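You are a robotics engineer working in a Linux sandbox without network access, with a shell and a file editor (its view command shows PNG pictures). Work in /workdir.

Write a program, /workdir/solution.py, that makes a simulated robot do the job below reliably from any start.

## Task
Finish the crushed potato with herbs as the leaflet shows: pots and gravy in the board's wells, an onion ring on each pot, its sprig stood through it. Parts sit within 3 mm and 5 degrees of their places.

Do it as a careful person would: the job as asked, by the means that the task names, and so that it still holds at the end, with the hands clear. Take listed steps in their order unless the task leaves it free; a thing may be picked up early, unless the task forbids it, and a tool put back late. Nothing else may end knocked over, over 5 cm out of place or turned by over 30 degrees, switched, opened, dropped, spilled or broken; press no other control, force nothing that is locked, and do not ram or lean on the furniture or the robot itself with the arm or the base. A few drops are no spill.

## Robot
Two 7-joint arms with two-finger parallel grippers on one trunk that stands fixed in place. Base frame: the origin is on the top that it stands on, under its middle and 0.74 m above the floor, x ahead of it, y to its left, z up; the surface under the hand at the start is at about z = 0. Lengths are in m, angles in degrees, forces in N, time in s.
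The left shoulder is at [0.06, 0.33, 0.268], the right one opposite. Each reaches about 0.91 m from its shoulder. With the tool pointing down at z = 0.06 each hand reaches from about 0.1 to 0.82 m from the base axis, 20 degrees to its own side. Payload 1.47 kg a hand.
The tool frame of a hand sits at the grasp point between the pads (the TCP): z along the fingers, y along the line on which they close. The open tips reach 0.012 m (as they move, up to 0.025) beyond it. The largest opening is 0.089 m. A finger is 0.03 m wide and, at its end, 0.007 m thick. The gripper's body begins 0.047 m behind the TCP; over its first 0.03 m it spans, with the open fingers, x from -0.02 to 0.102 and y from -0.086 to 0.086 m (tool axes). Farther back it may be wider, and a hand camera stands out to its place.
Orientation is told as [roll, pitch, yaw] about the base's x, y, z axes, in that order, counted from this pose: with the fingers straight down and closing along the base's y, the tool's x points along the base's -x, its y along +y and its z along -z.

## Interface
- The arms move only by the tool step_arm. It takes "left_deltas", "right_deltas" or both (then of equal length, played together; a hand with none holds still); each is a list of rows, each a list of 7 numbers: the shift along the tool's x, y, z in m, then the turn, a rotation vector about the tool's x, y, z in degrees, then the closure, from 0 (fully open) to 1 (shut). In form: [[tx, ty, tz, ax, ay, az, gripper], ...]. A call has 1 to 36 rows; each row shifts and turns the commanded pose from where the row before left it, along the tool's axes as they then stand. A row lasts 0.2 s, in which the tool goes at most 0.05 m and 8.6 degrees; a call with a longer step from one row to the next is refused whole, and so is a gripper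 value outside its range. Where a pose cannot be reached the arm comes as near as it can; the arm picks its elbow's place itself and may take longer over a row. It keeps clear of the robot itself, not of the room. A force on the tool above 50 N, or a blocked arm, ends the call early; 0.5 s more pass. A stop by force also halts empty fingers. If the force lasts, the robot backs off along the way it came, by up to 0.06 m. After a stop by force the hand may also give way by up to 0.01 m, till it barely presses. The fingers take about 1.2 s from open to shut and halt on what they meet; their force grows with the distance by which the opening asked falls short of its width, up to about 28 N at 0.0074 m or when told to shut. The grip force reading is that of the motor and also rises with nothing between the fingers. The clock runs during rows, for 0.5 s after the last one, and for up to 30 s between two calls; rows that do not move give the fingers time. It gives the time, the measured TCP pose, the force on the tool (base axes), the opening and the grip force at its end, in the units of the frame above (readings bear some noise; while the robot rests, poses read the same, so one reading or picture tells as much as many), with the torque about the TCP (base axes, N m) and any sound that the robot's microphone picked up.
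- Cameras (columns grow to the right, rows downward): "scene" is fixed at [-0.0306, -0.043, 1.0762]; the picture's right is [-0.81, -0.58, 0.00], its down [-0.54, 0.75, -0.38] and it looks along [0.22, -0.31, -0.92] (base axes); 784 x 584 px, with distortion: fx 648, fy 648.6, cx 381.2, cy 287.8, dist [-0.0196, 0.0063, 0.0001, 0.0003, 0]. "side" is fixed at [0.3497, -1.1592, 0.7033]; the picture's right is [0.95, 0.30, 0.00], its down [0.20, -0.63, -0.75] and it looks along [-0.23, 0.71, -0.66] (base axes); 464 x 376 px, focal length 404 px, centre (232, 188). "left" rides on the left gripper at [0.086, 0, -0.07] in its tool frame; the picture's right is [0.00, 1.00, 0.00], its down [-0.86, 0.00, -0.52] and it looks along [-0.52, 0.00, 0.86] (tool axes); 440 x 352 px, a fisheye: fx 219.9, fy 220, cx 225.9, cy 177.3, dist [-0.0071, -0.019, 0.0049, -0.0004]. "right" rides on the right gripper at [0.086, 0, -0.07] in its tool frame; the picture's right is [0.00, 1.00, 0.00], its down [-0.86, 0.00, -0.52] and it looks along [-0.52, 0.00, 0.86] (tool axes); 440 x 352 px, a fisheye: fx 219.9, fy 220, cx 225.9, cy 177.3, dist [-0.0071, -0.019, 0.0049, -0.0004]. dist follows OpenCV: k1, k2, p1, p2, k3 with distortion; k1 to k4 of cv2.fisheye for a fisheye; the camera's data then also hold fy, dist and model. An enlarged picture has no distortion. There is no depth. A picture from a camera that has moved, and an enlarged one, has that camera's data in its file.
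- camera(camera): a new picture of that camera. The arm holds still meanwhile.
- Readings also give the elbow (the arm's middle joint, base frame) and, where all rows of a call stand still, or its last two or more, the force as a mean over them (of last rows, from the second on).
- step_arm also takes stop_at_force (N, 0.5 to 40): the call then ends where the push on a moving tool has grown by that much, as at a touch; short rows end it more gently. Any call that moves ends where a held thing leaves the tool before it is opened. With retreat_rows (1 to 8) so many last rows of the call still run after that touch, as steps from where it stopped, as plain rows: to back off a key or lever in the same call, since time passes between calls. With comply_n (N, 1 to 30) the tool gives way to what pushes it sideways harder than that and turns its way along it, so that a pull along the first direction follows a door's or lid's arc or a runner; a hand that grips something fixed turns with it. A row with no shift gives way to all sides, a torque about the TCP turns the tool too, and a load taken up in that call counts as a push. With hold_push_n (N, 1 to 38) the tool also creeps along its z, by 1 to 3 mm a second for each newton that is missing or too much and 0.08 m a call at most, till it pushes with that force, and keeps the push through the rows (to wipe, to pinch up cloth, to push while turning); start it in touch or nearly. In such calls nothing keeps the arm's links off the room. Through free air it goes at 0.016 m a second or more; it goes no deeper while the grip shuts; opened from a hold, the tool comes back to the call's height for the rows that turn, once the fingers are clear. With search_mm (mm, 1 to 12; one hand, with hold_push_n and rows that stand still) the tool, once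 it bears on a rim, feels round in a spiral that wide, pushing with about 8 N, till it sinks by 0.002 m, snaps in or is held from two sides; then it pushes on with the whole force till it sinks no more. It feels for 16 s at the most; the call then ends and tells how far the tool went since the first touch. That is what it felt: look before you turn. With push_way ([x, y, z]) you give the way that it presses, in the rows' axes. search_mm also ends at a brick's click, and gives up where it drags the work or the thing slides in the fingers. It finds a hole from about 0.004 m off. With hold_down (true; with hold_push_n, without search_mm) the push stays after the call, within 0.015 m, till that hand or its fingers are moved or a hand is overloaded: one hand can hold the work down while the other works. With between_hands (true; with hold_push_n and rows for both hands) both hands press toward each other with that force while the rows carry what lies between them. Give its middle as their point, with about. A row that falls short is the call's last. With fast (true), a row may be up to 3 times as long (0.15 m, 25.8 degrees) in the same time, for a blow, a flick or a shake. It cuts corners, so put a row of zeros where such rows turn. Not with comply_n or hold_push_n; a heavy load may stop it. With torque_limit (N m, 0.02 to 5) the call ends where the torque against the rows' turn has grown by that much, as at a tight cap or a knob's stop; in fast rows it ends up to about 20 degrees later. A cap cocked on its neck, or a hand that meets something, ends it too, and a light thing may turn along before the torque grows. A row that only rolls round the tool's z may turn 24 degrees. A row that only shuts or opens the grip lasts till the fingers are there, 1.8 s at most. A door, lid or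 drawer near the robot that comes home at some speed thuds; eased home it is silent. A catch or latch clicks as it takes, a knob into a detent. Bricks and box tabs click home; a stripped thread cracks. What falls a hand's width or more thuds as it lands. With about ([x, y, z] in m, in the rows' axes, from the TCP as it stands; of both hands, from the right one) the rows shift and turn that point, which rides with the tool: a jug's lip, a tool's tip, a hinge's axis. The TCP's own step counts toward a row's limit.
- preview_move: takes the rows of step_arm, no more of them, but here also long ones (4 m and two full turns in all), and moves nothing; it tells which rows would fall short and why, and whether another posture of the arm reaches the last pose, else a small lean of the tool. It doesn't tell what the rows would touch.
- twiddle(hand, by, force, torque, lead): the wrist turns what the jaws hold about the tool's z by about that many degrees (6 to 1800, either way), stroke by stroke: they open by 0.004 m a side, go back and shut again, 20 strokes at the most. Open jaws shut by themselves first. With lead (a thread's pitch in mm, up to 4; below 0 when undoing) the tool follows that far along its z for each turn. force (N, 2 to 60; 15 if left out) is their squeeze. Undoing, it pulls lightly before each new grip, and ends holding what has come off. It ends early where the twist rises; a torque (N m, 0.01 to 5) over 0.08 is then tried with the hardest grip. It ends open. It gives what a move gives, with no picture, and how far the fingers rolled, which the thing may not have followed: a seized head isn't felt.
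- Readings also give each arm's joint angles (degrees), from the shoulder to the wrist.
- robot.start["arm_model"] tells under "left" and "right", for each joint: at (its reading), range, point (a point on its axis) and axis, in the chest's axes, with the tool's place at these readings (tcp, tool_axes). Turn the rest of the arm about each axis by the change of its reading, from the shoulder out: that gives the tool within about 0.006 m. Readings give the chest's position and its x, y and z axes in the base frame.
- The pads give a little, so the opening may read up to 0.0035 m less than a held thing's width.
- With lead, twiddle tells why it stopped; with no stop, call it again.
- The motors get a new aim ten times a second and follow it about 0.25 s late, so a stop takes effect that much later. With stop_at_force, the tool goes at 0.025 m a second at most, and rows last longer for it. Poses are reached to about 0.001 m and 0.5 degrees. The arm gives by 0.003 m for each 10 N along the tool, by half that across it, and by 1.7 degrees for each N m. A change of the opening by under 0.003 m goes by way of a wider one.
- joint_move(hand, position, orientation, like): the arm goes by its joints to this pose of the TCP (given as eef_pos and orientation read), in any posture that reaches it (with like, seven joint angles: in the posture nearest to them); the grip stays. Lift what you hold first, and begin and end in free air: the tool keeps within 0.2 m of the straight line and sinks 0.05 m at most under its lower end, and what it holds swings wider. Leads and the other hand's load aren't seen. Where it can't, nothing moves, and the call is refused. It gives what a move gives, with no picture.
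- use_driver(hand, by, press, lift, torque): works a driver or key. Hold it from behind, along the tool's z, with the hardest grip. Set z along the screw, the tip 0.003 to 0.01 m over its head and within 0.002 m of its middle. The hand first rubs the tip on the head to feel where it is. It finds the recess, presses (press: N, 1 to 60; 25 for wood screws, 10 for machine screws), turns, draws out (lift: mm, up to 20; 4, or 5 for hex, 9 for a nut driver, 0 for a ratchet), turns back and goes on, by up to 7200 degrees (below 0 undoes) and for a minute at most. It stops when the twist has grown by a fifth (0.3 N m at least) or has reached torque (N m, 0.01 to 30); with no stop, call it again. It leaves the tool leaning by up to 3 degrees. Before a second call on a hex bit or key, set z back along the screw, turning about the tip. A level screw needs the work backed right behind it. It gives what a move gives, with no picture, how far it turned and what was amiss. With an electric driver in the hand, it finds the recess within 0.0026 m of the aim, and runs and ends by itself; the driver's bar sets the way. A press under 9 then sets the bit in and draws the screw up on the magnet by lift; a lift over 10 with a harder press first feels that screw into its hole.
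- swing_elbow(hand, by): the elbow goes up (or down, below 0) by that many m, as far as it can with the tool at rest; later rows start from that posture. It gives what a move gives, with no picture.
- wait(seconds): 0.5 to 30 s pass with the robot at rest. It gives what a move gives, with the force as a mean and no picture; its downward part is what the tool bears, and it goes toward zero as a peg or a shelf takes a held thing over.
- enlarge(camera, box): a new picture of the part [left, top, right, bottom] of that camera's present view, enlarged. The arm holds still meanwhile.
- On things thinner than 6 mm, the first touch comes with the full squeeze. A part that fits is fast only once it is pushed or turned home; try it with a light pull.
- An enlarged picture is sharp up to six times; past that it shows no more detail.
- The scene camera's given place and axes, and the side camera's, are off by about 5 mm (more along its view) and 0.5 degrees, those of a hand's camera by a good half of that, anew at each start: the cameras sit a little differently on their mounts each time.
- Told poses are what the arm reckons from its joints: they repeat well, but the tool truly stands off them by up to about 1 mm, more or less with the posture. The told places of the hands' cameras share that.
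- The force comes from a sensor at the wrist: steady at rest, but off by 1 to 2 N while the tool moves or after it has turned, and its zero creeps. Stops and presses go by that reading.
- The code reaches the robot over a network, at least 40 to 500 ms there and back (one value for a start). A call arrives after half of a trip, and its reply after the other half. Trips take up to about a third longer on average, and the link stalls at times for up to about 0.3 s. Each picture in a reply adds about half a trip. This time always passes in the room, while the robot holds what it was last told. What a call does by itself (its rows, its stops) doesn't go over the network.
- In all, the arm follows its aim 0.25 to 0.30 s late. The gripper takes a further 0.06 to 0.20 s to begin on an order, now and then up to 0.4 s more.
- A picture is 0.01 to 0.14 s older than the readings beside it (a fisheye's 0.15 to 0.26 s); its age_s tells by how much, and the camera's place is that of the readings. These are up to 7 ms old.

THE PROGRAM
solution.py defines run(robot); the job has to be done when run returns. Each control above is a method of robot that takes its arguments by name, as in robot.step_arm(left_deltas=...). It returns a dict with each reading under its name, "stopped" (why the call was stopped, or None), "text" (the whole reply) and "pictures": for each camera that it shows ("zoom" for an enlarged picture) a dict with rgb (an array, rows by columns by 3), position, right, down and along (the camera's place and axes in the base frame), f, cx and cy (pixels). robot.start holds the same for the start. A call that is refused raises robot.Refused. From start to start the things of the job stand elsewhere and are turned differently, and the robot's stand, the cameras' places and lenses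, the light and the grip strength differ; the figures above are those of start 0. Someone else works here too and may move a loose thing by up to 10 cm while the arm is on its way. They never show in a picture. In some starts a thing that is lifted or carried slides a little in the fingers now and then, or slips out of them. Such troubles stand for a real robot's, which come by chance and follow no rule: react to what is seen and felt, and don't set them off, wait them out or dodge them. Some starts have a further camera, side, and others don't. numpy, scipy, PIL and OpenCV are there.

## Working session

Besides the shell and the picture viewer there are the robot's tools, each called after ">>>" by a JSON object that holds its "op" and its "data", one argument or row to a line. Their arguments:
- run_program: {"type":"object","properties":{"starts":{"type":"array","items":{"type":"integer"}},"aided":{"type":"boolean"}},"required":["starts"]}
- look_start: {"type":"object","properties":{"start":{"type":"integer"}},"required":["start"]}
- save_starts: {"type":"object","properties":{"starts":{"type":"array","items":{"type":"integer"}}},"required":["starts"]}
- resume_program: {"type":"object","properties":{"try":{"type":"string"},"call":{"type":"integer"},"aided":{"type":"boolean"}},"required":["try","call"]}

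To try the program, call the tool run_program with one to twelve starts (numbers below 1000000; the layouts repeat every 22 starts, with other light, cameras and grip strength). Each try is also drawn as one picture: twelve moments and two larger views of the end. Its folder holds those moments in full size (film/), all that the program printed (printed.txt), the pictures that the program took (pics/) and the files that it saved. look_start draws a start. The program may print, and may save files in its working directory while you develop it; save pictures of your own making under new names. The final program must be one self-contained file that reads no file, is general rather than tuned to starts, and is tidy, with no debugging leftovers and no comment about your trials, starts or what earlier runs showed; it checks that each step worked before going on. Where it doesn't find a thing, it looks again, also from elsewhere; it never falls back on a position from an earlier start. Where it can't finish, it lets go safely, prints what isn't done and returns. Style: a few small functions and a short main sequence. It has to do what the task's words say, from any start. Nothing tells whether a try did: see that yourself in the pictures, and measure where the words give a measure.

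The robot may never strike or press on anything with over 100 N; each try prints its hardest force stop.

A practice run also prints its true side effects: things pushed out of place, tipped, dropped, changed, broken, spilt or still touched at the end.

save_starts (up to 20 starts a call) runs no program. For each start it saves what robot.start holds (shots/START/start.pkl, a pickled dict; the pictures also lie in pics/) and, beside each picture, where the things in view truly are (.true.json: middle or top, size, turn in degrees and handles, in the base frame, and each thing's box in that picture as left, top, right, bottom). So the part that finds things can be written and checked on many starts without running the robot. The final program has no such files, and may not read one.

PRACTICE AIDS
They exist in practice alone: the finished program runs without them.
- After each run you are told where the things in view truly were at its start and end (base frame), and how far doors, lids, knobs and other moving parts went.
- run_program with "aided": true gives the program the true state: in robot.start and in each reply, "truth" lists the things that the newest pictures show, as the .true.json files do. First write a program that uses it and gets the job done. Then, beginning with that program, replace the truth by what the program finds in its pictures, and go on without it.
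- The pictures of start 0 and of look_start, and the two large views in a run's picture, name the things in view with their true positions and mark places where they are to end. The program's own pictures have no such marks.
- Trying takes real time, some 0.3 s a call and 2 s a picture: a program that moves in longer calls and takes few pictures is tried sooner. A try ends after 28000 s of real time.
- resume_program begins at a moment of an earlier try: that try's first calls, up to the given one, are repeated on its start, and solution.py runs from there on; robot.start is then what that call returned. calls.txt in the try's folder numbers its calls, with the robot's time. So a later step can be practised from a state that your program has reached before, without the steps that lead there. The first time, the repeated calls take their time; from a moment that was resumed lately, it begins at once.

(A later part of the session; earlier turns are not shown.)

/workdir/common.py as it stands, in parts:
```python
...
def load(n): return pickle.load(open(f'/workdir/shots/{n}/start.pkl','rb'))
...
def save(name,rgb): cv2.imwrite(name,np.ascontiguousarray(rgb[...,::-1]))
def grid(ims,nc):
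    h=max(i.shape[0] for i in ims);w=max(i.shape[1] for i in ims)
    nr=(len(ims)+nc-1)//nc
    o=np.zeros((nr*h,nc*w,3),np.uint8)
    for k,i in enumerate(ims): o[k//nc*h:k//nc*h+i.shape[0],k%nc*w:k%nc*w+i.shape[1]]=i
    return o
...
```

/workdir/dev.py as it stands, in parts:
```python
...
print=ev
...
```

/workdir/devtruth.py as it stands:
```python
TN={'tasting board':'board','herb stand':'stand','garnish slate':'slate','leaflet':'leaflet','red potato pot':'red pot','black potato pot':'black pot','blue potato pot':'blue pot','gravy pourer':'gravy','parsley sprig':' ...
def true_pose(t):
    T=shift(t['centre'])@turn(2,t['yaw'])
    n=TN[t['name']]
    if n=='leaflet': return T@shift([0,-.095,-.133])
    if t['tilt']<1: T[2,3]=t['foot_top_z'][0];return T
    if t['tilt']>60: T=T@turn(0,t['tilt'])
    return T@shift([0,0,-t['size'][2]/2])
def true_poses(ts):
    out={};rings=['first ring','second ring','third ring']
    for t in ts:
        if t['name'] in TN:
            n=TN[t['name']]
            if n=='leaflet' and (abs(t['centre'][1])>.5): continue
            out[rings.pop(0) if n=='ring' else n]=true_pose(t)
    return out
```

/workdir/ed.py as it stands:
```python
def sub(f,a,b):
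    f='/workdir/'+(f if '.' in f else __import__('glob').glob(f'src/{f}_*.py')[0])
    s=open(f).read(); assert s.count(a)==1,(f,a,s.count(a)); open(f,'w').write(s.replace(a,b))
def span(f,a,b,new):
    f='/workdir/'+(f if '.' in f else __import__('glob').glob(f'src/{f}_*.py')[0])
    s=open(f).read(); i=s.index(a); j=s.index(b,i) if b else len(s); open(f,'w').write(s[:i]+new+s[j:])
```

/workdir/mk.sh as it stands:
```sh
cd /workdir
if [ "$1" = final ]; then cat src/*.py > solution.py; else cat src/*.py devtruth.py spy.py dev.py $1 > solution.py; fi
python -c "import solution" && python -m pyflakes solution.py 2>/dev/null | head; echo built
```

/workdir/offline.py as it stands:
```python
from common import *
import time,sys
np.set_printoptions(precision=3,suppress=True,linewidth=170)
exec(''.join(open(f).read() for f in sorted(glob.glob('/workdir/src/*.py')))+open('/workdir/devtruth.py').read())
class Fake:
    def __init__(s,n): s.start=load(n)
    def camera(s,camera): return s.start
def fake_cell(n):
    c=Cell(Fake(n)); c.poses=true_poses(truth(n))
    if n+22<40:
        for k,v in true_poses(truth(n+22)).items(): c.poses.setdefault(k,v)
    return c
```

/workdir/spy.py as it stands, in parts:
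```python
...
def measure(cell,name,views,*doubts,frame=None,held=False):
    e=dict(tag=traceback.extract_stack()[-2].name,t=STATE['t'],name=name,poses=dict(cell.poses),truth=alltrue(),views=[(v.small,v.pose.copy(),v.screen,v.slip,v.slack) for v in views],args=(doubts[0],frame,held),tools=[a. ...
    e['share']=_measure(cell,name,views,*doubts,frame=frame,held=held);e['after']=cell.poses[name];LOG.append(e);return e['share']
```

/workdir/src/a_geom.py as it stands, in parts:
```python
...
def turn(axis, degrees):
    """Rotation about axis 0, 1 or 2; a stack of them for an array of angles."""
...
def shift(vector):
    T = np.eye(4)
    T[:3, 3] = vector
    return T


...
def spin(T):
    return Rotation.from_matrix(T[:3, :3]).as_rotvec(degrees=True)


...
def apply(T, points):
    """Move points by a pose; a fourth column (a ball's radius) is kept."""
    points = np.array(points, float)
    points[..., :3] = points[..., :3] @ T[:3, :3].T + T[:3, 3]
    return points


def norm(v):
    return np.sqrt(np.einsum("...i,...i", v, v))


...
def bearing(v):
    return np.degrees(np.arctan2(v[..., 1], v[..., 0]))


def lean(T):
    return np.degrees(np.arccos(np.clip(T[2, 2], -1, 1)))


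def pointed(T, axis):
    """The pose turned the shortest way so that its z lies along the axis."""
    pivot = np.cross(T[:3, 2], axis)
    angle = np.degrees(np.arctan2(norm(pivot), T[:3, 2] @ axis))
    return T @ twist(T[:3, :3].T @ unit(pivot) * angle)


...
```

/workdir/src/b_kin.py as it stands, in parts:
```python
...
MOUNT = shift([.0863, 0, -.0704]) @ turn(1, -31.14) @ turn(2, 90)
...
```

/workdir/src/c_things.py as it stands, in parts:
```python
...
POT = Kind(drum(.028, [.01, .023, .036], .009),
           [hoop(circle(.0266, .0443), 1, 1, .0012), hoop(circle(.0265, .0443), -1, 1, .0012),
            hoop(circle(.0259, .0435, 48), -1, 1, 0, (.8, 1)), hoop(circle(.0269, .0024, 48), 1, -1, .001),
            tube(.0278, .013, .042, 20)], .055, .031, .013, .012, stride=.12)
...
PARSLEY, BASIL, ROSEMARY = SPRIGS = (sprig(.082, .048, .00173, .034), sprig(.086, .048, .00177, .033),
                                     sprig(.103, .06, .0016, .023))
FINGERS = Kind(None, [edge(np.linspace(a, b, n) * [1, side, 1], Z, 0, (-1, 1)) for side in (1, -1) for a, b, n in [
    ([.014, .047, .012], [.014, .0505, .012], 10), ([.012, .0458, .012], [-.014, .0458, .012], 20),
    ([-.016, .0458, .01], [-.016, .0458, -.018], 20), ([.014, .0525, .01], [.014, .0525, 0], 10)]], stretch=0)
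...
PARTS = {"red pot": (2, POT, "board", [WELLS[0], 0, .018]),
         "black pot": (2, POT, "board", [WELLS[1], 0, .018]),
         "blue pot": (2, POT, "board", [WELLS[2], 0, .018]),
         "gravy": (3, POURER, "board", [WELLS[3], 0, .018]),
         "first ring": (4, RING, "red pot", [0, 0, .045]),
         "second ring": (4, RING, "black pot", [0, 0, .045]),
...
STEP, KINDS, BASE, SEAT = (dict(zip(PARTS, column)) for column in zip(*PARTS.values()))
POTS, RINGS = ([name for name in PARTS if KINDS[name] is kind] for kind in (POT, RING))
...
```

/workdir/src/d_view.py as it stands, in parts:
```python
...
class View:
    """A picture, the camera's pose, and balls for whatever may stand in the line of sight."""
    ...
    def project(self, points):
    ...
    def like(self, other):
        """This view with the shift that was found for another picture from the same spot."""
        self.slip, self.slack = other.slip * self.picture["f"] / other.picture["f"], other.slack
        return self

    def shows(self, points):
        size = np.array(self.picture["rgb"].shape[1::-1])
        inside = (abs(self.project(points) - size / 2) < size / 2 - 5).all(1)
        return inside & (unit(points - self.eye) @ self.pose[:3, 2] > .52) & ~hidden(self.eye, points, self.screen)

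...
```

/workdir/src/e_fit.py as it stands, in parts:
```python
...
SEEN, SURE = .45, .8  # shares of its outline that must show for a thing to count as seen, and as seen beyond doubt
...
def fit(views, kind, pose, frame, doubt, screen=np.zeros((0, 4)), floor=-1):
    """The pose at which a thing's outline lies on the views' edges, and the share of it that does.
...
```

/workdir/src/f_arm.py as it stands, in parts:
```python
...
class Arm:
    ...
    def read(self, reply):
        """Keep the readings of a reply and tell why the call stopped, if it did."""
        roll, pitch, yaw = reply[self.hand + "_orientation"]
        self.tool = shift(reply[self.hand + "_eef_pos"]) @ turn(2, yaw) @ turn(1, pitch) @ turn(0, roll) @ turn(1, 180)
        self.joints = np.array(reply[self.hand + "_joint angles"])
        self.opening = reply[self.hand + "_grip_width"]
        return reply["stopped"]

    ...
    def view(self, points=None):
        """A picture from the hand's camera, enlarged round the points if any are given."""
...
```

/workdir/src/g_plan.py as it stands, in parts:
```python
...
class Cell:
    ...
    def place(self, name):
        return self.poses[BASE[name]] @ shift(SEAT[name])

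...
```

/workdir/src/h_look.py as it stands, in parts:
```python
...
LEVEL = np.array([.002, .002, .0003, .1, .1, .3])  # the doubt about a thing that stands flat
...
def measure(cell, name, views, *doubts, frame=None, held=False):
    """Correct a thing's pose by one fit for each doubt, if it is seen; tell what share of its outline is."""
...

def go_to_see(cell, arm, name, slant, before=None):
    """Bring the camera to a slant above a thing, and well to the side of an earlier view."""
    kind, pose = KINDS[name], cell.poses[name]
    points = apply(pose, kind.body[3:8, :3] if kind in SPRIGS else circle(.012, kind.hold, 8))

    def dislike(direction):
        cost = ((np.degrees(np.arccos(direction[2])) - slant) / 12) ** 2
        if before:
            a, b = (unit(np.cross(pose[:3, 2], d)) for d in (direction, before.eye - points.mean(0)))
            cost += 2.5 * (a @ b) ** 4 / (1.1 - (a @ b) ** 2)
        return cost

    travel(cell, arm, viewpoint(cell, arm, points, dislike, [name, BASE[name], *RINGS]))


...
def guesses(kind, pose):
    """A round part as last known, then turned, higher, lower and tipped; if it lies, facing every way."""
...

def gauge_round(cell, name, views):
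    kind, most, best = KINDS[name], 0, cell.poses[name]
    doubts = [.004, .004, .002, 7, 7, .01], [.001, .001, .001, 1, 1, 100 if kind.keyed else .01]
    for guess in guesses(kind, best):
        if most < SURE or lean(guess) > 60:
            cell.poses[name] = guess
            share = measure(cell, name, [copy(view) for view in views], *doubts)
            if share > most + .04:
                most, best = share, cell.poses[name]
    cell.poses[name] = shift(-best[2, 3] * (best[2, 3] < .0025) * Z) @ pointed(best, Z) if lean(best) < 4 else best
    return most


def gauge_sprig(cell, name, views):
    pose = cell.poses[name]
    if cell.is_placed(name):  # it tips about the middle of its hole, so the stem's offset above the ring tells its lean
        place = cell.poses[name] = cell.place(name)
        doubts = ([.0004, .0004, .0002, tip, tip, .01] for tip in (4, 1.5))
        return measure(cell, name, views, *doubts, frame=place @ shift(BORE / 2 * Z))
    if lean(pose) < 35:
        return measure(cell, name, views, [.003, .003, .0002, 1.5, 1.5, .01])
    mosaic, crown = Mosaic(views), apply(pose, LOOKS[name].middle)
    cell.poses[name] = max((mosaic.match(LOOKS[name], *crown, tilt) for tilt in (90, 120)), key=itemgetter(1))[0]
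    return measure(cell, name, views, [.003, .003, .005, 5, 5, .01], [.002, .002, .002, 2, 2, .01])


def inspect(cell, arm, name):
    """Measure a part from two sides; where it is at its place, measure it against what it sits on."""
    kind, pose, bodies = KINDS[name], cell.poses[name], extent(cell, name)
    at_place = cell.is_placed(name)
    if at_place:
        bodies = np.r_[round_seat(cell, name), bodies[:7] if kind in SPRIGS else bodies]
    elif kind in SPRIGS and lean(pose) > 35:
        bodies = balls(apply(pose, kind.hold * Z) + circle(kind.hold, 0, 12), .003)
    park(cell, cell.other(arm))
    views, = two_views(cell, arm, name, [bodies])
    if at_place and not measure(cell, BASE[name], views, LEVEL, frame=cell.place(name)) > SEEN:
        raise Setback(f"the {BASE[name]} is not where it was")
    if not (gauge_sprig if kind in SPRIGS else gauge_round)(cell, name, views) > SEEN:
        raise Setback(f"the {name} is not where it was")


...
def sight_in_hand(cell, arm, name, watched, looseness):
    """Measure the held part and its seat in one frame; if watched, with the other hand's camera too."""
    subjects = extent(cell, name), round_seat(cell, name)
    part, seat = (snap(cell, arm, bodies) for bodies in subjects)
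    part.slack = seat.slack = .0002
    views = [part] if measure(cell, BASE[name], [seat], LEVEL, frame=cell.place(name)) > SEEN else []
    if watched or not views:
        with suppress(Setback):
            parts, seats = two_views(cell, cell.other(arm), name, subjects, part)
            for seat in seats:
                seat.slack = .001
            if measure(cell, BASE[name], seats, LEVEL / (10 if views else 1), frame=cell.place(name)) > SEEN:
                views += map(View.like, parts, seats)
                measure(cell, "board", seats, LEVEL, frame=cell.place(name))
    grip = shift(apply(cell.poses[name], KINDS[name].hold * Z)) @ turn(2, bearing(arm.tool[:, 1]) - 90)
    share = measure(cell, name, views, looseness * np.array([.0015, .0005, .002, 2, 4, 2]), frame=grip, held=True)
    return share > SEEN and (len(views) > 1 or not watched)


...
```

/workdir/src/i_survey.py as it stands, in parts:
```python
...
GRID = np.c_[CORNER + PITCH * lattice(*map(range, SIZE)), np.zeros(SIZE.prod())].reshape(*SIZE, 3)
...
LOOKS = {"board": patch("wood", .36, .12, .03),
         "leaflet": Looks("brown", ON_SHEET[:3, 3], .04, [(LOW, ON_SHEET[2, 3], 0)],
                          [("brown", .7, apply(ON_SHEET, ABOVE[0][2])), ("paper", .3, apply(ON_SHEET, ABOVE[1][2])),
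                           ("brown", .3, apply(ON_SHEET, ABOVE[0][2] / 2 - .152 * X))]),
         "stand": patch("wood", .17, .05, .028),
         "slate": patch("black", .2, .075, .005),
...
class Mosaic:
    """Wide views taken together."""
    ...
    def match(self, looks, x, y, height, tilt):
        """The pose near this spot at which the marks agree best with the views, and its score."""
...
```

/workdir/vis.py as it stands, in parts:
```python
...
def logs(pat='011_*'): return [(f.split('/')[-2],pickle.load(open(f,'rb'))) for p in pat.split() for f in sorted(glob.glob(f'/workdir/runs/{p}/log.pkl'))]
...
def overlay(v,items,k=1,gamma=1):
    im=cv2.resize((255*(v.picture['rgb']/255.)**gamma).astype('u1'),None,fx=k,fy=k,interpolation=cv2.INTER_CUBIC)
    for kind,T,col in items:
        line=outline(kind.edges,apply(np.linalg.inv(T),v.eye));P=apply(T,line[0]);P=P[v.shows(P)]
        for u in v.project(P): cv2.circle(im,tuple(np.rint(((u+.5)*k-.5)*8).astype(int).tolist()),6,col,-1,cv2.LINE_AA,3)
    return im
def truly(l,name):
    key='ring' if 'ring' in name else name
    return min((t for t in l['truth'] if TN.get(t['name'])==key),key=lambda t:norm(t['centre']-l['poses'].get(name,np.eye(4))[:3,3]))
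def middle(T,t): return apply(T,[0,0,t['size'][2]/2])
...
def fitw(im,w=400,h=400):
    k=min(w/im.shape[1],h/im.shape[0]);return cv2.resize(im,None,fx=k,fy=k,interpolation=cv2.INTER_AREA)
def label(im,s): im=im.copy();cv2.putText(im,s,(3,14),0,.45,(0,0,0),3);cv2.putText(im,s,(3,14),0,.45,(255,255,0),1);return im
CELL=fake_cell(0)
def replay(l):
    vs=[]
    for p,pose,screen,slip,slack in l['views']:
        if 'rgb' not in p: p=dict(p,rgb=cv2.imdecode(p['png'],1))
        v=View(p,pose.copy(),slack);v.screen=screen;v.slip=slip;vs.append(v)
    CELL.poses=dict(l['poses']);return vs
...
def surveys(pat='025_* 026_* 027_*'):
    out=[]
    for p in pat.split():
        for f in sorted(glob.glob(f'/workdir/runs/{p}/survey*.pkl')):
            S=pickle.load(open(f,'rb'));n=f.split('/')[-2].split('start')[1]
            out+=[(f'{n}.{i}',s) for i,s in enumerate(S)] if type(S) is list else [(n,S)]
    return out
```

```bash
cd /workdir && cat > t4.py <<'EOF'
exec(open('vis.py').read())
L=pickle.load(open('runs/040_start123/log.pkl','rb'))
ims=[]
for i,l in enumerate(L):
    if 695<l['t']<725: 
        print(i,round(l['t']),l['tag'],l['name'],len(l['views']),round(l['share'],2))
        if l['name']=='blue pot':
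            vs=replay(l);measure(CELL,l['name'],vs,l['args'][0],frame=l['args'][1])
            for v in vs: ims.append(label(fitw(overlay(v,[(POT,CELL.poses[l['name']],(255,0,0))],2,.8),400,400),'%d %.2f'%(i,l['share'])))
save('v1',grid(ims,3))
EOF
python t4.py; cat common.py
```

```text
144 705 sight_in_hand blue pot 2 0.33
145 705 sight_in_hand rosemary 1 0.84
146 705 sight_in_hand blue pot 1 0.73
147 714 sight_in_hand blue pot 2 0.23
148 714 sight_in_hand rosemary 1 0.83
149 714 sight_in_hand blue pot 1 0.74
150 722 sight_in_hand blue pot 2 0.21
151 722 sight_in_hand rosemary 1 0.81
import pickle,json,glob,numpy as np,cv2
def load(n): return pickle.load(open(f'/workdir/shots/{n}/start.pkl','rb'))
def truth(n):
    out=[]
    for f in glob.glob(f'/workdir/shots/{n}/pics/*.true.json'):
        for t in json.load(open(f))['things']:
            if not any(o['name']==t['name'] and o['centre']==t['centre'] for o in out): out.append(t)
    return sorted(out,key=lambda t:t['name'])
def save(name,rgb): cv2.imwrite(name,np.ascontiguousarray(rgb[...,::-1]))
def grid(ims,nc):
    h=max(i.shape[0] for i in ims);w=max(i.shape[1] for i in ims)
    nr=(len(ims)+nc-1)//nc
    o=np.zeros((nr*h,nc*w,3),np.uint8)
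    for k,i in enumerate(ims): o[k//nc*h:k//nc*h+i.shape[0],k%nc*w:k%nc*w+i.shape[1]]=i
    return o
def project(p,X):
    d=np.asarray(X,float)-p['position']; x=d@p['right'];y=d@p['down'];z=d@p['along']
    k=p.get('dist'); m=p.get('model')
    if m=='fisheye':
        r=np.hypot(x,y)+1e-12; t=np.arctan2(r,z); t2=t*t
        s=t*(1+t2*(k[0]+t2*(k[1]+t2*(k[2]+t2*k[3]))))/r; a=x*s;b=y*s
    else:
        a=x/z;b=y/z
        if m:
            r2=a*a+b*b; s=1+r2*(k[0]+r2*(k[1]+r2*k[4]))
            a,b=a*s+2*k[2]*a*b+k[3]*(r2+2*a*a), b*s+k[2]*(r2+2*b*b)+2*k[3]*a*b
    return np.stack([a*p['f']+p['cx'],b*p.get('fy',p['f'])+p['cy']],-1)
def sample(p,X,i=cv2.INTER_CUBIC):
    uv=project(p,X).astype('f4'); return cv2.remap(p['rgb'],uv[...,0],uv[...,1],i)Traceback (most recent call last):
  File "/workdir/t4.py", line 10, in <module>
    save('v1',grid(ims,3))
    ~~~~^^^^^^^^^^^^^^^^^^
  File "/workdir/common.py", line 9, in save
    def save(name,rgb): cv2.imwrite(name,np.ascontiguousarray(rgb[...,::-1]))
                        ~~~~~~~~~~~^^^^^^^^^^^^^^^^^^^^^^^^^^^^^^^^^^^^^^^^^^
cv2.error: OpenCV(4.12.0) /io/opencv/modules/imgcodecs/src/loadsave.cpp:1051: error: (-2:Unspecified error) could not find a writer for the specified extension in function 'imwrite_'
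```

```bash
cd /workdir && sed -i "s/save('v1'/save('v1.png'/" t4.py && python t4.py >/dev/null
```

```text
(no output)
```

View /workdir/v1.png

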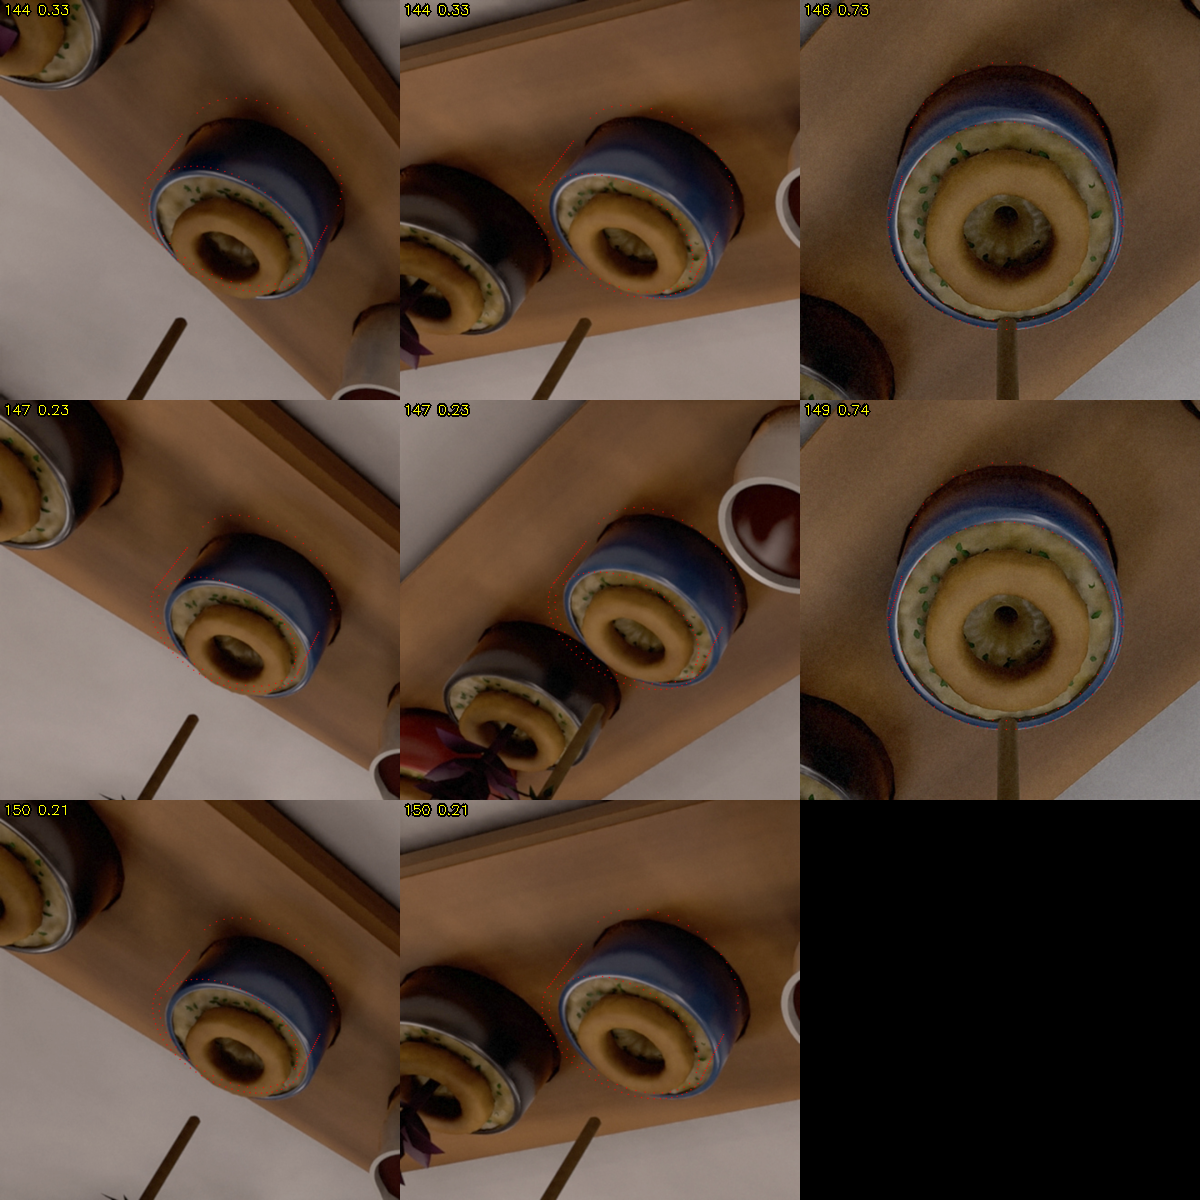

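```bash
cd /workdir && cat > t5.py <<'EOF'
exec(open('vis.py').read())
for n,s in surveys(sys.argv[1]):
    o=[]
    for h in 'left','right':
        ps=[dict(v[0],rgb=cv2.imdecode(v[0]['png'],1)) for v in s['views'] if v[0]['hand']==h][:5]
        own=[View(p,MOUNT,slack=1e-5) for p in ps]
        e,sh=fit(own,FINGERS,np.eye(4),np.eye(4),np.array([.003,.003,.004,.3,.3,.3]))
        o.append('%s %.2f %s %s'%(h,sh,(1e3*e[:3,3]).round(1),spin(e).round(2)))
    print(n,*o,flush=True)
EOF
python t5.py '040_*'; grep -E 'inspect (left|right)' runs/040_start123/events.txt | awk '{print $3}' | sort | uniq -c;  grep -E 'inspect (left|right)' runs/040_start123/events.txt | sed -E 's/^ *([0-9]+) inspect (\w+) (.*) (at|seat) .*err (\[[^]]*\]).*/\2 \1 \3 \5/' | sort -k1,1 -k2,2n
```

```text
120.0 left 0.94 [-5.7  2.5  2.2] [-0.03 -0.03  0.13] right 0.94 [ 0.4  1.7 -4. ] [ 0.26  0.02 -0.09]
120.1 left 0.93 [-5.8  2.5  2.2] [-0.06 -0.02  0.12] right 0.95 [ 0.4  1.6 -4. ] [ 0.25  0.05 -0.11]
121.0 left 0.93 [ 1.9 -0.3 -1.8] [-0.19 -0.18  0.2 ] right 0.94 [ 0.1 -1.  -1.1] [-0.21  0.03  0.24]
121.1 left 0.95 [ 1.9 -0.3 -1.7] [-0.21 -0.18  0.21] right 0.94 [ 0.1 -1.  -1.1] [-0.21  0.08  0.22]
121.2 left 0.91 [ 1.9 -0.3 -1.7] [-0.21 -0.17  0.18] right 0.92 [ 0.1 -1.  -1.1] [-0.22  0.08  0.25]
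122.0 left 0.95 [-1.4 -0.2  3.6] [ 0.13  0.06 -0.07] right 0.96 [-1.3  1.4  3.4] [ 0.02 -0.05  0.09]
123.0 left 0.97 [-2.4 -0.5 -0.1] [-0.07  0.14  0.09] right 0.94 [-3.2  4.8 -4.3] [ 0.02  0.02 -0.03]
123.1 left 0.96 [-2.4 -0.5 -0.1] [-0.06  0.1   0.09] right 0.94 [-3.4  4.8 -3.9] [-0.    0.05 -0.09]
123.2 left 0.98 [-2.4 -0.5 -0.1] [-0.07  0.12  0.11] right 0.94 [-3.6  4.8 -3.7] [-0.03  0.05 -0.05]
123.3 left 0.94 [-3.  -0.5  0.8] [-0.05  0.17  0.02] right 0.94 [-3.3  4.7 -4.1] [-0.03  0.03 -0.14]
123.4 left 0.96 [-3.  -0.5  0.8] [-0.06  0.18  0.01] right 0.94 [-3.3  4.8 -4.2] [ 0.01  0.03 -0.09]
123.5 left 0.95 [-3.  -0.5  0.8] [-0.05  0.18  0.02] right 0.95 [-3.3  4.7 -4.1] [ 0.01  0.01 -0.13]
123.6 left 0.97 [-2.9 -0.5  0.6] [-0.05  0.18  0.02] right 0.95 [-3.3  4.8 -4.1] [ 0.03  0.07 -0.09]
123.7 left 0.97 [-2.9 -0.5  0.6] [-0.06  0.16  0.01] right 0.95 [-3.2  4.8 -4.4] [-0.    0.02 -0.09]
124.0 left 0.94 [ 3.1  2.  -6.4] [ 0.09  0.08 -0.  ] right 0.94 [-0.9 -2.5 -4.5] [-0.08  0.08 -0.03]
124.1 left 0.96 [ 3.1  2.  -6.4] [0.11 0.08 0.01] right 0.94 [-1.2 -2.5 -4. ] [-0.07  0.12 -0.03]
124.2 left 0.95 [ 3.1  2.  -6.4] [ 0.12  0.04 -0.02] right 0.94 [-0.9 -2.5 -4.5] [-0.08  0.09 -0.07]
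125.0 left 0.95 [-1.   2.5  1.8] [-0.28  0.04  0.21] right 0.92 [ 3.8 -0.  -3. ] [0.   0.25 0.07]
126.0 left 0.94 [-0.3  0.4  0.4] [ 0.14 -0.08 -0.05] right 0.94 [-1.4 -0.2  1.8] [-0.09  0.16  0.14]
127.0 left 0.94 [ 1.3  0.4 -3.2] [-0.02 -0.02 -0.05] right 0.93 [-1.8 -1.3 -1.4] [-0.1   0.12  0.05]
     22 left
     18 right
left 70 red pot [-2.2 -0.5 -0.5]
left 122 red pot [-2.1 0.9 -2.2]
left 213 blue pot [-0.6 -0.2 -0.5]
left 267 blue pot [-0.8 0.8 -1.2]
left 282 gravy [-1.6 -0.9 -0.5]
left 318 gravy [ 0.1 0.5 -0.9]
left 394 third ring [ 0.1 0.3 -0. ]
left 426 third ring [-0.7 1.3 -1.1]
left 876 rosemary [-0.1 0.8 -0.3]
left 1005 rosemary [ 0.1 1.3 -0.2]
left 1251 parsley [3.7 1.5 1.1]
left 1431 red pot [-1.1 -2.3 0.1]
left 1506 red pot [-1.9 -0.7 -0.6]
left 1551 red pot [-0.1 -2.7 -2.3]
left 1576 black pot [ 0.2 -1. 0.1]
left 1596 blue pot [-0.4 1.5 -0.7]
left 1620 first ring [-1.9 0.2 -1.1]
left 1627 second ring [-0.7 -0.4 1. ]
left 1634 third ring [-0.1 -0. -0.3]
left 1643 basil [-0.1 0.7 0.6]
left 1650 parsley [-0.2 1.1 -1. ]
left 1654 rosemary [-0.6 0.4 -0.7]
right 152 black pot [-2.6 -2.1 -0.5]
right 182 black pot [-1.4 -1.5 -1.4]
right 332 first ring [-0.6 -0.6 3.1]
right 365 first ring [-1.5 -1.2 -1.4]
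right 464 third ring [-1.1 -1.7 -0.8]
right 477 second ring [-1.6 -2.9 0. ]
right 550 second ring [-0.8 -4.8 3. ]
right 584 second ring [-1.4 -1.7 -0.6]
right 594 basil [-2. -0.6 -0.9]
right 654 basil [-0.9 -1.8 -0. ]
right 665 rosemary [-0.2 -1.5 -0.5]
right 803 rosemary [-2.1 -1.4 0.1]
right 939 rosemary [-0.9 -1.5 -0.4]
right 1182 parsley [-1.5 -0.6 -2.6]
right 1340 parsley [-2.2 -1.1 -3.2]
right 1403 parsley [-3.4 -1.6 -0.4]
right 1410 gravy [-0.1 -1.7 -1. ]
right 1536 gravy [-0.1 -1.7 -0.8]
```

```bash
cd /workdir && cat > t4.py <<'EOF'
exec(open('vis.py').read())
L=pickle.load(open('runs/040_start123/log.pkl','rb'))
ims=[]
for i,l in enumerate(L):
    if 1020<l['t']<1290 and l['name']=='parsley': 
        t=truly(l,'parsley');T=l['poses']['parsley']
        print(i,round(l['t']),l['tag'],l['name'],len(l['views']),round(l['share'],2),t['centre'],t['yaw'],middle(T,t),T[:3,2])
        vs=replay(l)
        for v in vs: ims.append(label(fitw(overlay(v,[(PARSLEY,l['after'],(255,0,0))],1,.8),400,330),'%d %.2f'%(i,l['share'])))
save('v1.png',grid(ims,4))
for n,s in surveys('040_start123'): T=s['poses']['parsley'];print(n,apply(T,[0,0,.041]),T[:3,2])
EOF
python t4.py
```

```text
172 1028 gauge_sprig parsley 2 0.37 [0.501, -0.157, 0.017] 92.0 [ 0.5   -0.15   0.034] [ 0.719 -0.335 -0.609]
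173 1082 gauge_sprig parsley 2 0.35 [0.501, -0.157, 0.017] 92.0 [ 0.504 -0.15   0.034] [ 0.704 -0.347 -0.619]
174 1132 gauge_sprig parsley 2 0.29 [0.501, -0.157, 0.017] 92.0 [ 0.502 -0.151  0.035] [ 0.659 -0.362 -0.659]
175 1182 gauge_sprig parsley 2 1.0 [0.501, -0.157, 0.017] 92.0 [ 0.494 -0.157  0.017] [0.995 0.043 0.092]
176 1221 recheck parsley 1 0.9 [0.501, -0.157, 0.017] 92.0 [ 0.499 -0.158  0.014] [ 0.999  0.035 -0.002]
177 1251 gauge_sprig parsley 2 0.53 [0.462, -0.186, 0.017] -90.0 [ 0.463 -0.188  0.027] [-0.797  0.14  -0.588]
178 1287 recheck parsley 1 0.23 [0.462, -0.186, 0.017] -90.0 [ 0.466 -0.185  0.018] [-0.867  0.153 -0.474]
123.0 [ 0.499 -0.157  0.018] [0.997 0.054 0.052]
123.1 [ 0.501 -0.158  0.016] [0.99  0.054 0.131]
123.2 [ 0.498 -0.158  0.021] [ 0.996  0.043 -0.078]
123.3 [ 0.498 -0.158  0.018] [0.999 0.022 0.039]
123.4 [ 0.499 -0.16   0.017] [0.996 0.011 0.092]
123.5 [ 0.499 -0.158  0.018] [0.998 0.044 0.039]
123.6 [ 0.459 -0.19   0.016] [-0.993 -0.032  0.118]
123.7 [0.325 0.186 0.079] [-0.002 -0.001  1.   ]
```

View /workdir/v1.png

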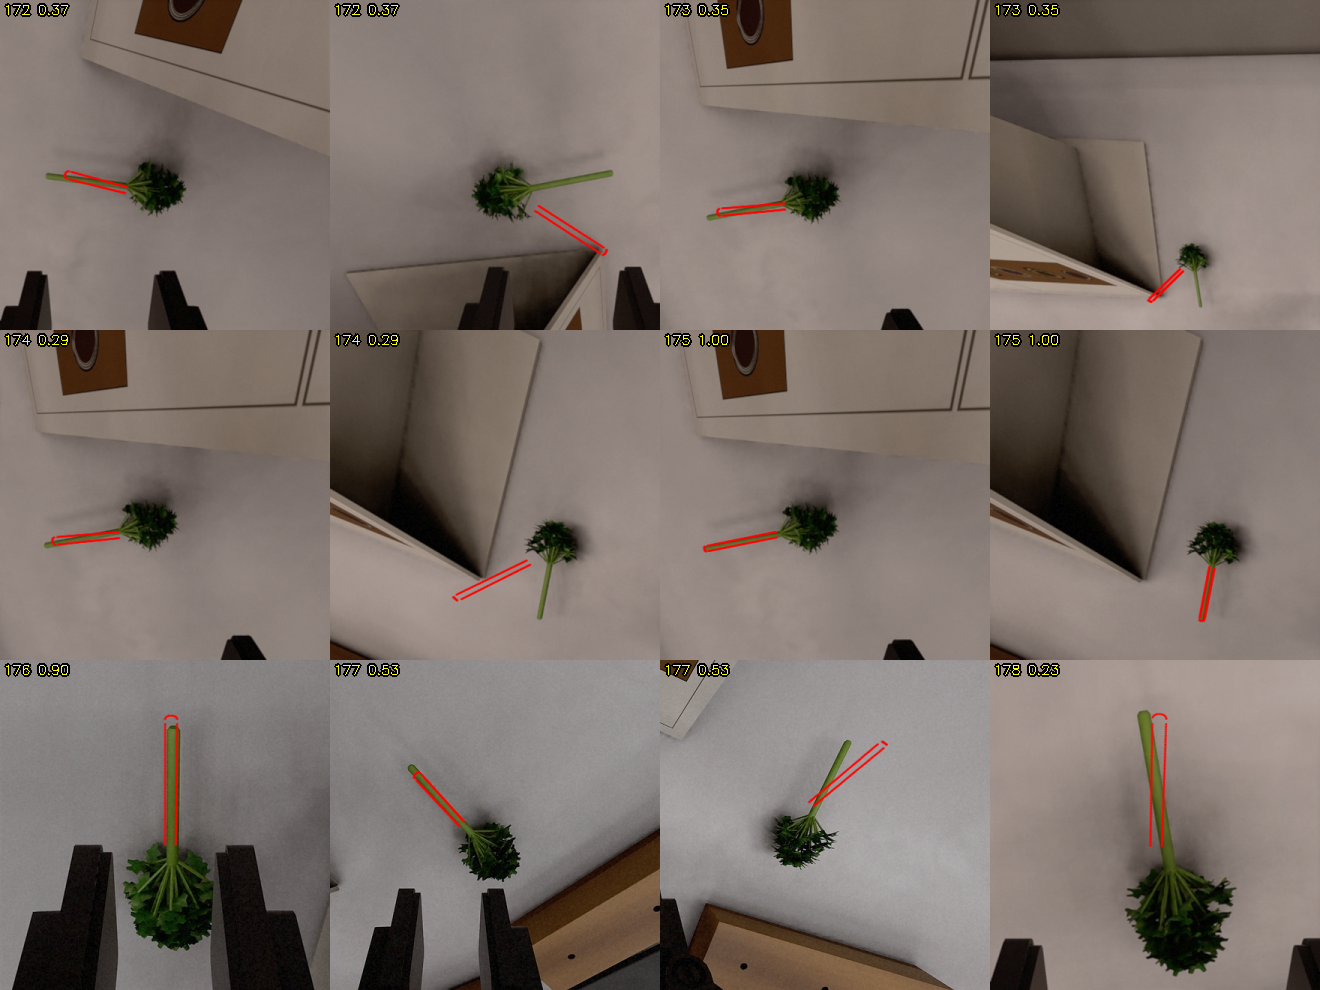

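```bash
cd /workdir && cat > /tmp/e.py <<'EOF'
import sys;sys.path.insert(0,'/workdir')
from ed import *
span('h','def gauge_round','def gauge_sprig','''def measure_from(cell, name, views, starts, *doubts):
    """Measure a thing from several poses that it may have, and keep the best fit."""
    most, best = 0, cell.poses[name]
    for start in starts:
        if most < SURE or lean(start) > 60:
            cell.poses[name] = start
            share = measure(cell, name, [copy(view) for view in views], *doubts)
            if share > most + .04:
                most, best = share, cell.poses[name]
    cell.poses[name] = best
    return most


def gauge_round(cell, name, views):
    kind = KINDS[name]
    share = measure_from(cell, name, views, guesses(kind, cell.poses[name]),
                         [.004, .004, .002, 7, 7, .01], [.001, .001, .001, 1, 1, 100 if kind.keyed else .01])
    pose = cell.poses[name]
    if lean(pose) < 4:
        cell.poses[name] = shift(-pose[2, 3] * (pose[2, 3] < .0025) * Z) @ pointed(pose, Z)
    return share


''')
span('h','''    cell.poses[name] = max((mosaic.match''','def inspect','''    starts = [pose] + [mosaic.match(LOOKS[name], *crown, tilt)[0] for tilt in (90, 120)]
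    return measure_from(cell, name, views, starts, [.003, .003, .005, 5, 5, .01], [.002, .002, .002, 2, 2, .01])


''')
sub('h','def go_to_see','''def measure_seat(cell, name, views, doubt=LEVEL):
    """Whether what a part goes on is seen. All that is plated goes along, as no two views agree exactly."""
    before, others = cell.place(name), {"board", *filter(cell.is_placed, PARTS)} - {BASE[name]}
    share = measure(cell, BASE[name], views, doubt, frame=before)
    for other in others:
        cell.poses[other] = shift((cell.place(name) - before)[:3, 3] * [1, 1, 0]) @ cell.poses[other]
    return share > SEEN


def go_to_see''')
sub('h','if at_place and not measure(cell, BASE[name], views, LEVEL, frame=cell.place(name)) > SEEN:','if at_place and not measure_seat(cell, name, views):')
sub('h','views = [part] if measure(cell, BASE[name], [seat], LEVEL, frame=cell.place(name)) > SEEN else []','views = [part] if measure_seat(cell, name, [seat]) else []')
sub('h','if measure(cell, BASE[name], seats, LEVEL / (10 if views else 1), frame=cell.place(name)) > SEEN:','if measure_seat(cell, name, seats, LEVEL / (10 if views else 1)):')
EOF
python /tmp/e.py
cat > t2.py <<'EOF'
exec(open('vis.py').read())
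W=[]
for f in sorted(glob.glob('runs/039_*/log.pkl')+glob.glob('runs/040_*/log.pkl')):
    L=pickle.load(open(f,'rb'))
    for i,l in enumerate(L):
        if l['tag']=='sight_in_hand' and l['name'] in POTS and len(l['views'])==2:
            s=next(m for m in L[i:] if m['name'] not in POTS+['board'])
            if KINDS[s['name']] in SPRIGS: W.append((f.split('/')[1],i,l,s))
for tag in sys.argv[1:]:
    sh=[];res=[];err=[];sl=[]
    for n,i,l,s in W:
        vs=replay(l)
        for v in vs: v.slack=float(tag)
        sh.append(measure(CELL,l['name'],vs,l['args'][0],frame=l['args'][1]))
        sl+=[1e3*norm(v.slip)*norm(CELL.poses[l['name']][:3,3]-v.eye)/v.picture['f'] for v in vs]
        if len(s['views'])==3 and sh[-1]>SEEN:
            pot=CELL.poses[l['name']];ps=replay(s);CELL.poses[l['name']]=pot
            for p,v in zip(ps[1:],vs): p.like(v)
            s0=[p.slip.copy() for p in ps];q=measure(CELL,s['name'],ps,s['args'][0],frame=s['args'][1],held=True)
            if q>SEEN:
                T=CELL.poses[s['name']]
                res.append(np.sqrt(sum(((p.slip-a)**2).sum()*(((T[:3,3]-p.eye)@p.pose[:3,2])/p.picture['f']*1e3)**2 for p,a in zip(ps,s0))))
                t,tp=truly(s,s['name']),truly(s,l['name']);err.append(1e3*(middle(T,t)-t['centre']-middle(pot,tp)+tp['centre']))
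    print(tag,len(sh),len(res),'share',np.nanpercentile(sh,[0,5,25,50,90]).round(2),'resid',np.percentile(res,[50,75,90,100]).round(2),'rms err',np.sqrt(np.mean(np.square(err),0)).round(2),'slip',np.percentile(sl,[50,90,100]).round(1),flush=True)
EOF
(OMP_NUM_THREADS=1 python t2.py .001 .0015 & OMP_NUM_THREADS=1 python t2.py .002 .0025; wait)
```

```text
.001 85 78 share [0.21 0.55 0.62 0.68 0.79] resid [0.33 0.52 0.77 1.44] rms err [0.63 0.7  0.84] slip [1.6 2.8 5.5]
.002 85 78 share [0.54 0.57 0.65 0.71 0.79] resid [0.33 0.48 0.71 1.31] rms err [0.63 0.7  0.79] slip [1.9 3.7 7.3]
.0015 85 78 share [0.51 0.57 0.64 0.7  0.79] resid [0.36 0.49 0.73 1.34] rms err [0.64 0.7  0.81] slip [1.9 3.3 7.1]
.0025 85 78 share [0.54 0.57 0.66 0.71 0.79] resid [0.33 0.53 0.71 1.29] rms err [0.63 0.7  0.78] slip [2.  3.8 7.4]
```

```bash
cd /workdir && python - <<'EOF'
from ed import *
sub('h','seat.slack = .001\n','seat.slack = .002\n')
EOF
cat > t4.py <<'EOF'
exec(open('vis.py').read())
rng=np.random.default_rng(0)
for n,L in logs(sys.argv[1]):
  for i,l in enumerate(L):
    if l['tag']=='gauge_sprig' and lean(l['poses'][l['name']])>35: 
        name=l['name'];t=truly(l,name);vs=replay(l)
        T=shift(t['centre']+rng.normal(size=3)*.003)@turn(2,bearing(l['after'][:,2])+rng.normal()*6)@turn(1,90+rng.normal()*5)@shift([0,0,-t['size'][2]/2])
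        CELL.poses[name]=T;t0=time.time();s=gauge_sprig(CELL,name,vs);T=CELL.poses[name]
        print(n,i,name,'was %.2f now %.2f'%(l['share'],s),(1e3*(middle(T,t)-t['centre'])).round(1),'lean %.0f/%.0f'%(lean(T),t['tilt']),'%.1fs'%(time.time()-t0),flush=True)
EOF
(OMP_NUM_THREADS=1 python t4.py '040_start12[0-3]' > o1.txt & OMP_NUM_THREADS=1 python t4.py '040_start12[4-7]' > o2.txt; wait); cat o1.txt o2.txt
```

```text
040_start120 127 basil was 1.00 now 1.00 [-1.6 -0.4 -2. ] lean 90/90 2.6s
040_start120 135 parsley was 1.00 now 1.00 [-0.1  0.  -0.4] lean 90/90 2.4s
040_start121 153 basil was 0.99 now 0.99 [ 1.3  1.2 -2. ] lean 91/90 2.9s
040_start121 179 parsley was 1.00 now 1.00 [-0.7 -0.1 -1.6] lean 90/90 2.9s
040_start122 135 basil was 1.00 now 1.00 [-0.4 -0.6 -2.5] lean 90/90 3.0s
040_start122 155 parsley was 1.00 now 1.00 [-0.3 -0.6 -1.3] lean 91/90 2.8s
040_start122 157 parsley was 0.99 now 1.00 [-0.1 -0.1 -0.8] lean 90/90 3.3s
040_start123 133 basil was 0.99 now 0.99 [-1.8 -0.6 -1.1] lean 91/90 2.8s
040_start123 172 parsley was 0.37 now 1.00 [-1.4  0.5 -2.7] lean 90/90 2.4s
040_start123 173 parsley was 0.35 now 1.00 [-1.2 -0.3 -1.7] lean 91/90 2.3s
040_start123 174 parsley was 0.29 now 0.31 [-3.4  4.7 14.4] lean 119/90 2.3s
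040_start123 175 parsley was 1.00 now 1.00 [-1.4 -0.5 -2.4] lean 90/90 2.3s
040_start123 177 parsley was 0.53 now 1.00 [-0.7  0.7  2. ] lean 90/90 2.3s
040_start123 179 parsley was 0.98 now 0.98 [-2.3 -0.8 -2.8] lean 89/90 2.3s
040_start124 198 basil was 1.00 now 1.00 [-0.2 -0.8  0.4] lean 90/90 3.2s
040_start124 206 parsley was 1.00 now 1.00 [-0.3 -0.3  0. ] lean 90/90 2.8s
040_start125 112 basil was 0.88 now 0.89 [-0.5 -0.3 -0.5] lean 90/90 2.3s
040_start125 126 parsley was 1.00 now 0.99 [0.2 0.3 1. ] lean 90/90 2.4s
040_start126 129 basil was 1.00 now 1.00 [-0.6 -0.7 -0.6] lean 90/90 2.4s
040_start126 137 parsley was 1.00 now 1.00 [ 0.3 -0.1  0.4] lean 90/90 2.3s
040_start127 148 basil was 0.86 now 0.86 [-0.2 -0.4 -0.2] lean 88/90 2.3s
040_start127 156 parsley was 1.00 now 1.00 [ 0.1 -2.4 -0.2] lean 90/90 2.3s
```

```bash
cd /workdir && cat > t4.py <<'EOF'
exec(open('vis.py').read())
def feats(view,top,P):
    rgb = cv2.GaussianBlur(view.picture["rgb"].astype("f4"), (0, 0), .6)
    white = rgb[tuple(view.project(top).astype(int).T[::-1])]
    white = np.median(white[white[:, 2] >= np.median(white[:, 2])], 0)
    r, g, b = np.log((rgb[tuple(view.project(P).round().astype(int).T[::-1])] / white + .12) / 1.12).T
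    return np.median([g,r-g,g-b],1)
for n,L in logs(sys.argv[1]):
  for i,l in enumerate(L):
    if l['tag']=='gauge_sprig' and lean(l['poses'][l['name']])>35 and l['share']>.8: 
        name=l['name'];vs=replay(l);m=Mosaic(vs);T=l['after'];o=[]
        for v,w in zip(vs,m.weights):
            P=apply(T,KINDS[name].body[:7,:3]);P=P[v.shows(P)]
            if len(P): o.append(feats(v,GRID[w>w.max()/2]+.02*Z,P).round(2))
        print(n,i,name,*o,[round(m.share(c,apply(T,p)).mean(),2).item() for c,w,p in LOOKS[name].marks])
EOF
python t4.py '039_* 040_*' | sort -k3,3
```

```text
039_start112 65 basil [-0.88  0.3  -0.18] [-0.86  0.31 -0.19] [0.91, 0.23, 0.95]
039_start113 64 basil [-1.35  0.4  -0.23] [-0.86  0.27 -0.18] [0.93, 0.01, 0.93]
039_start114 78 basil [-0.89  0.28 -0.14] [-0.9   0.29 -0.16] [0.93, 0.2, 0.96]
039_start116 76 basil [-0.86  0.27 -0.16] [-0.87  0.28 -0.16] [0.94, 0.1, 0.96]
039_start117 87 basil [-1.09  0.34 -0.16] [-0.89  0.3  -0.18] [0.91, 0.09, 0.95]
039_start118 42 basil [-0.77  0.28 -0.16] [-0.94  0.34 -0.17] [0.93, 0.0, 0.96]
039_start119 77 basil [-1.22  0.4  -0.18] [-0.97  0.36 -0.2 ] [0.86, 0.0, 0.96]
040_start120 127 basil [-0.9   0.27 -0.16] [-0.87  0.29 -0.17] [0.85, 0.1, 0.95]
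040_start121 153 basil [-1.24  0.35 -0.2 ] [-1.09  0.34 -0.22] [0.82, 0.1, 0.95]
040_start122 135 basil [-1.21  0.33 -0.23] [-1.08  0.31 -0.23] [0.88, 0.06, 0.95]
040_start123 133 basil [-1.1   0.3  -0.18] [-0.99  0.31 -0.19] [0.75, 0.04, 0.96]
040_start124 198 basil [-0.96  0.3  -0.2 ] [-1.06  0.34 -0.21] [0.92, 0.0, 0.96]
040_start125 112 basil [-1.17  0.32 -0.2 ] [-1.08  0.31 -0.22] [0.87, 0.06, 0.94]
040_start126 129 basil [-1.24  0.4  -0.22] [-1.07  0.34 -0.19] [0.89, 0.09, 0.95]
040_start127 148 basil [-1.03  0.32 -0.21] [-0.86  0.31 -0.22] [0.86, 0.16, 0.94]
039_start112 73 parsley [-0.27 -0.16  0.59] [-0.23 -0.19  0.67] [0.83, 0.17, 0.88]
039_start113 48 parsley [-0.2  -0.2   0.64] [-0.28 -0.21  0.71] [0.6, 0.08, 0.96]
039_start114 86 parsley [-0.13 -0.18  0.61] [-0.17 -0.18  0.62] [0.79, 0.16, 0.94]
039_start114 88 parsley [-0.34 -0.2   0.69] [-0.29 -0.19  0.69] [0.69, 0.15, 0.95]
039_start115 57 parsley [-0.22 -0.19  0.65] [-0.25 -0.16  0.45] [0.53, 0.05, 0.95]
039_start115 59 parsley [-0.38 -0.2   0.75] [-0.22 -0.19  0.71] [0.62, 0.17, 0.95]
039_start116 92 parsley [-0.24 -0.19  0.63] [-0.26 -0.19  0.62] [0.64, 0.21, 0.96]
039_start117 59 parsley [-0.21 -0.17  0.65] [-0.13 -0.18  0.64] [0.85, 0.19, 0.95]
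039_start118 54 parsley [-0.23 -0.16  0.62] [-0.21 -0.17  0.62] [0.8, 0.23, 0.96]
039_start119 42 parsley [-0.24 -0.2   0.69] [-0.3  -0.15  0.54] [0.59, 0.19, 0.95]
040_start120 135 parsley [-0.24 -0.19  0.62] [-0.18 -0.19  0.63] [0.73, 0.23, 0.96]
040_start121 179 parsley [-0.28 -0.2   0.69] [-0.16 -0.21  0.65] [0.74, 0.12, 0.96]
040_start122 155 parsley [-0.14 -0.23  0.65] [-0.2  -0.25  0.69] [0.7, 0.04, 0.94]
040_start122 157 parsley [-0.28 -0.21  0.59] [-0.39 -0.23  0.67] [0.54, 0.05, 0.95]
040_start123 175 parsley [-0.27 -0.23  0.76] [-0.36 -0.22  0.78] [0.38, 0.12, 0.95]
040_start123 179 parsley [-0.25 -0.22  0.74] [-0.29 -0.22  0.82] [0.4, 0.0, 0.84]
040_start124 206 parsley [-0.16 -0.19  0.66] [-0.23 -0.19  0.66] [0.47, 0.07, 0.94]
040_start125 126 parsley [-0.15 -0.21  0.63] [-0.18 -0.19  0.64] [0.54, 0.11, 0.95]
040_start126 137 parsley [-0.14 -0.16  0.58] [-0.14 -0.17  0.61] [0.79, 0.23, 0.96]
040_start127 156 parsley [-0.22 -0.19  0.59] [-0.33 -0.19  0.61] [0.48, 0.18, 0.95]
```

```bash
cd /workdir && cat > t4.py <<'EOF'
exec(open('vis.py').read())
rng=np.random.default_rng(0);R=[]
for n,L in logs(sys.argv[1]):
  for i,l in enumerate(L):
    if l['tag']=='gauge_sprig' and lean(l['poses'][l['name']])>35: 
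        name=l['name'];t=truly(l,name);vs=replay(l);m=Mosaic(vs);o=[]
        T=shift(t['centre']+rng.normal(size=3)*.003)@turn(2,bearing(l['after'][:,2])+rng.normal()*6)@turn(1,90+rng.normal()*5)@shift([0,0,-t['size'][2]/2])
        for w in (.6,2,4):
            lk=replace(LOOKS[name],marks=LOOKS[name].marks[:2]+[(LOOKS[name].marks[2][0],w,LOOKS[name].marks[2][2])])
            for tilt in (90,120):
                CELL.poses[name]=m.match(lk,*apply(T,lk.middle),tilt)[0]
                o.append(measure(CELL,name,[copy(v) for v in vs],[.003, .003, .005, 5, 5, .01], [.002, .002, .002, 2, 2, .01]))
        R.append(o)
        if min(o[::2])<.8: print(n,i,name,t['tilt'],'was %.2f'%l['share'],np.round(o,2),flush=True)
print(len(R),(np.array(R)>.8).mean(0))
EOF
(OMP_NUM_THREADS=1 python t4.py '040_* 039_*' > o1.txt & OMP_NUM_THREADS=1 python t4.py '029_* 03[0-5]_*' > o2.txt; wait); cat o1.txt o2.txt
```

```text
040_start123 173 parsley 90 was 0.35 [0.02 0.01 1.   0.4  1.   0.33]
040_start123 174 parsley 90 was 0.29 [0.   0.31 1.   0.31 1.   0.23]
040_start123 179 parsley 90 was 0.98 [0.98 0.31 0.44 0.32 0.44 0.32]
039_start115 46 basil 90 was 0.79 [0.79 0.23 0.79 0.23 0.79 0.23]
039_start118 54 parsley 90 was 1.00 [0.   0.33 1.   0.38 1.   0.38]
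40 [0.9   0.    0.95  0.    0.95  0.025]
030_start88 97 parsley 120 was 0.99 [0.   0.02 0.99 0.   0.53 0.  ]
034_start99 101 parsley 107 was 0.99 [0.33 0.59 0.32 0.56 0.32 0.46]
46 [0.957 0.043 0.978 0.022 0.957 0.043]
```

```bash
cd /workdir && python - <<'EOF'
from ed import *
span('h','''    mosaic, crown = Mosaic(views)''','''    return measure_from(cell, name, views, starts, [.003''','''    mosaic, looks = Mosaic(views), LOOKS[name]
    looks = replace(looks, marks=looks.marks + 2 * looks.marks[-1:])  # from nearby the stem counts more
    starts = [pose] + [mosaic.match(looks, *apply(pose, looks.middle), tilt)[0] for tilt in (90, 120)]
''')
sub('spy.py','tag=traceback.extract_stack()[-2].name','tag=[f.name for f in traceback.extract_stack() if not f.name.startswith("measure")][-1]')
EOF
bash mk.sh
```

```text
built
```

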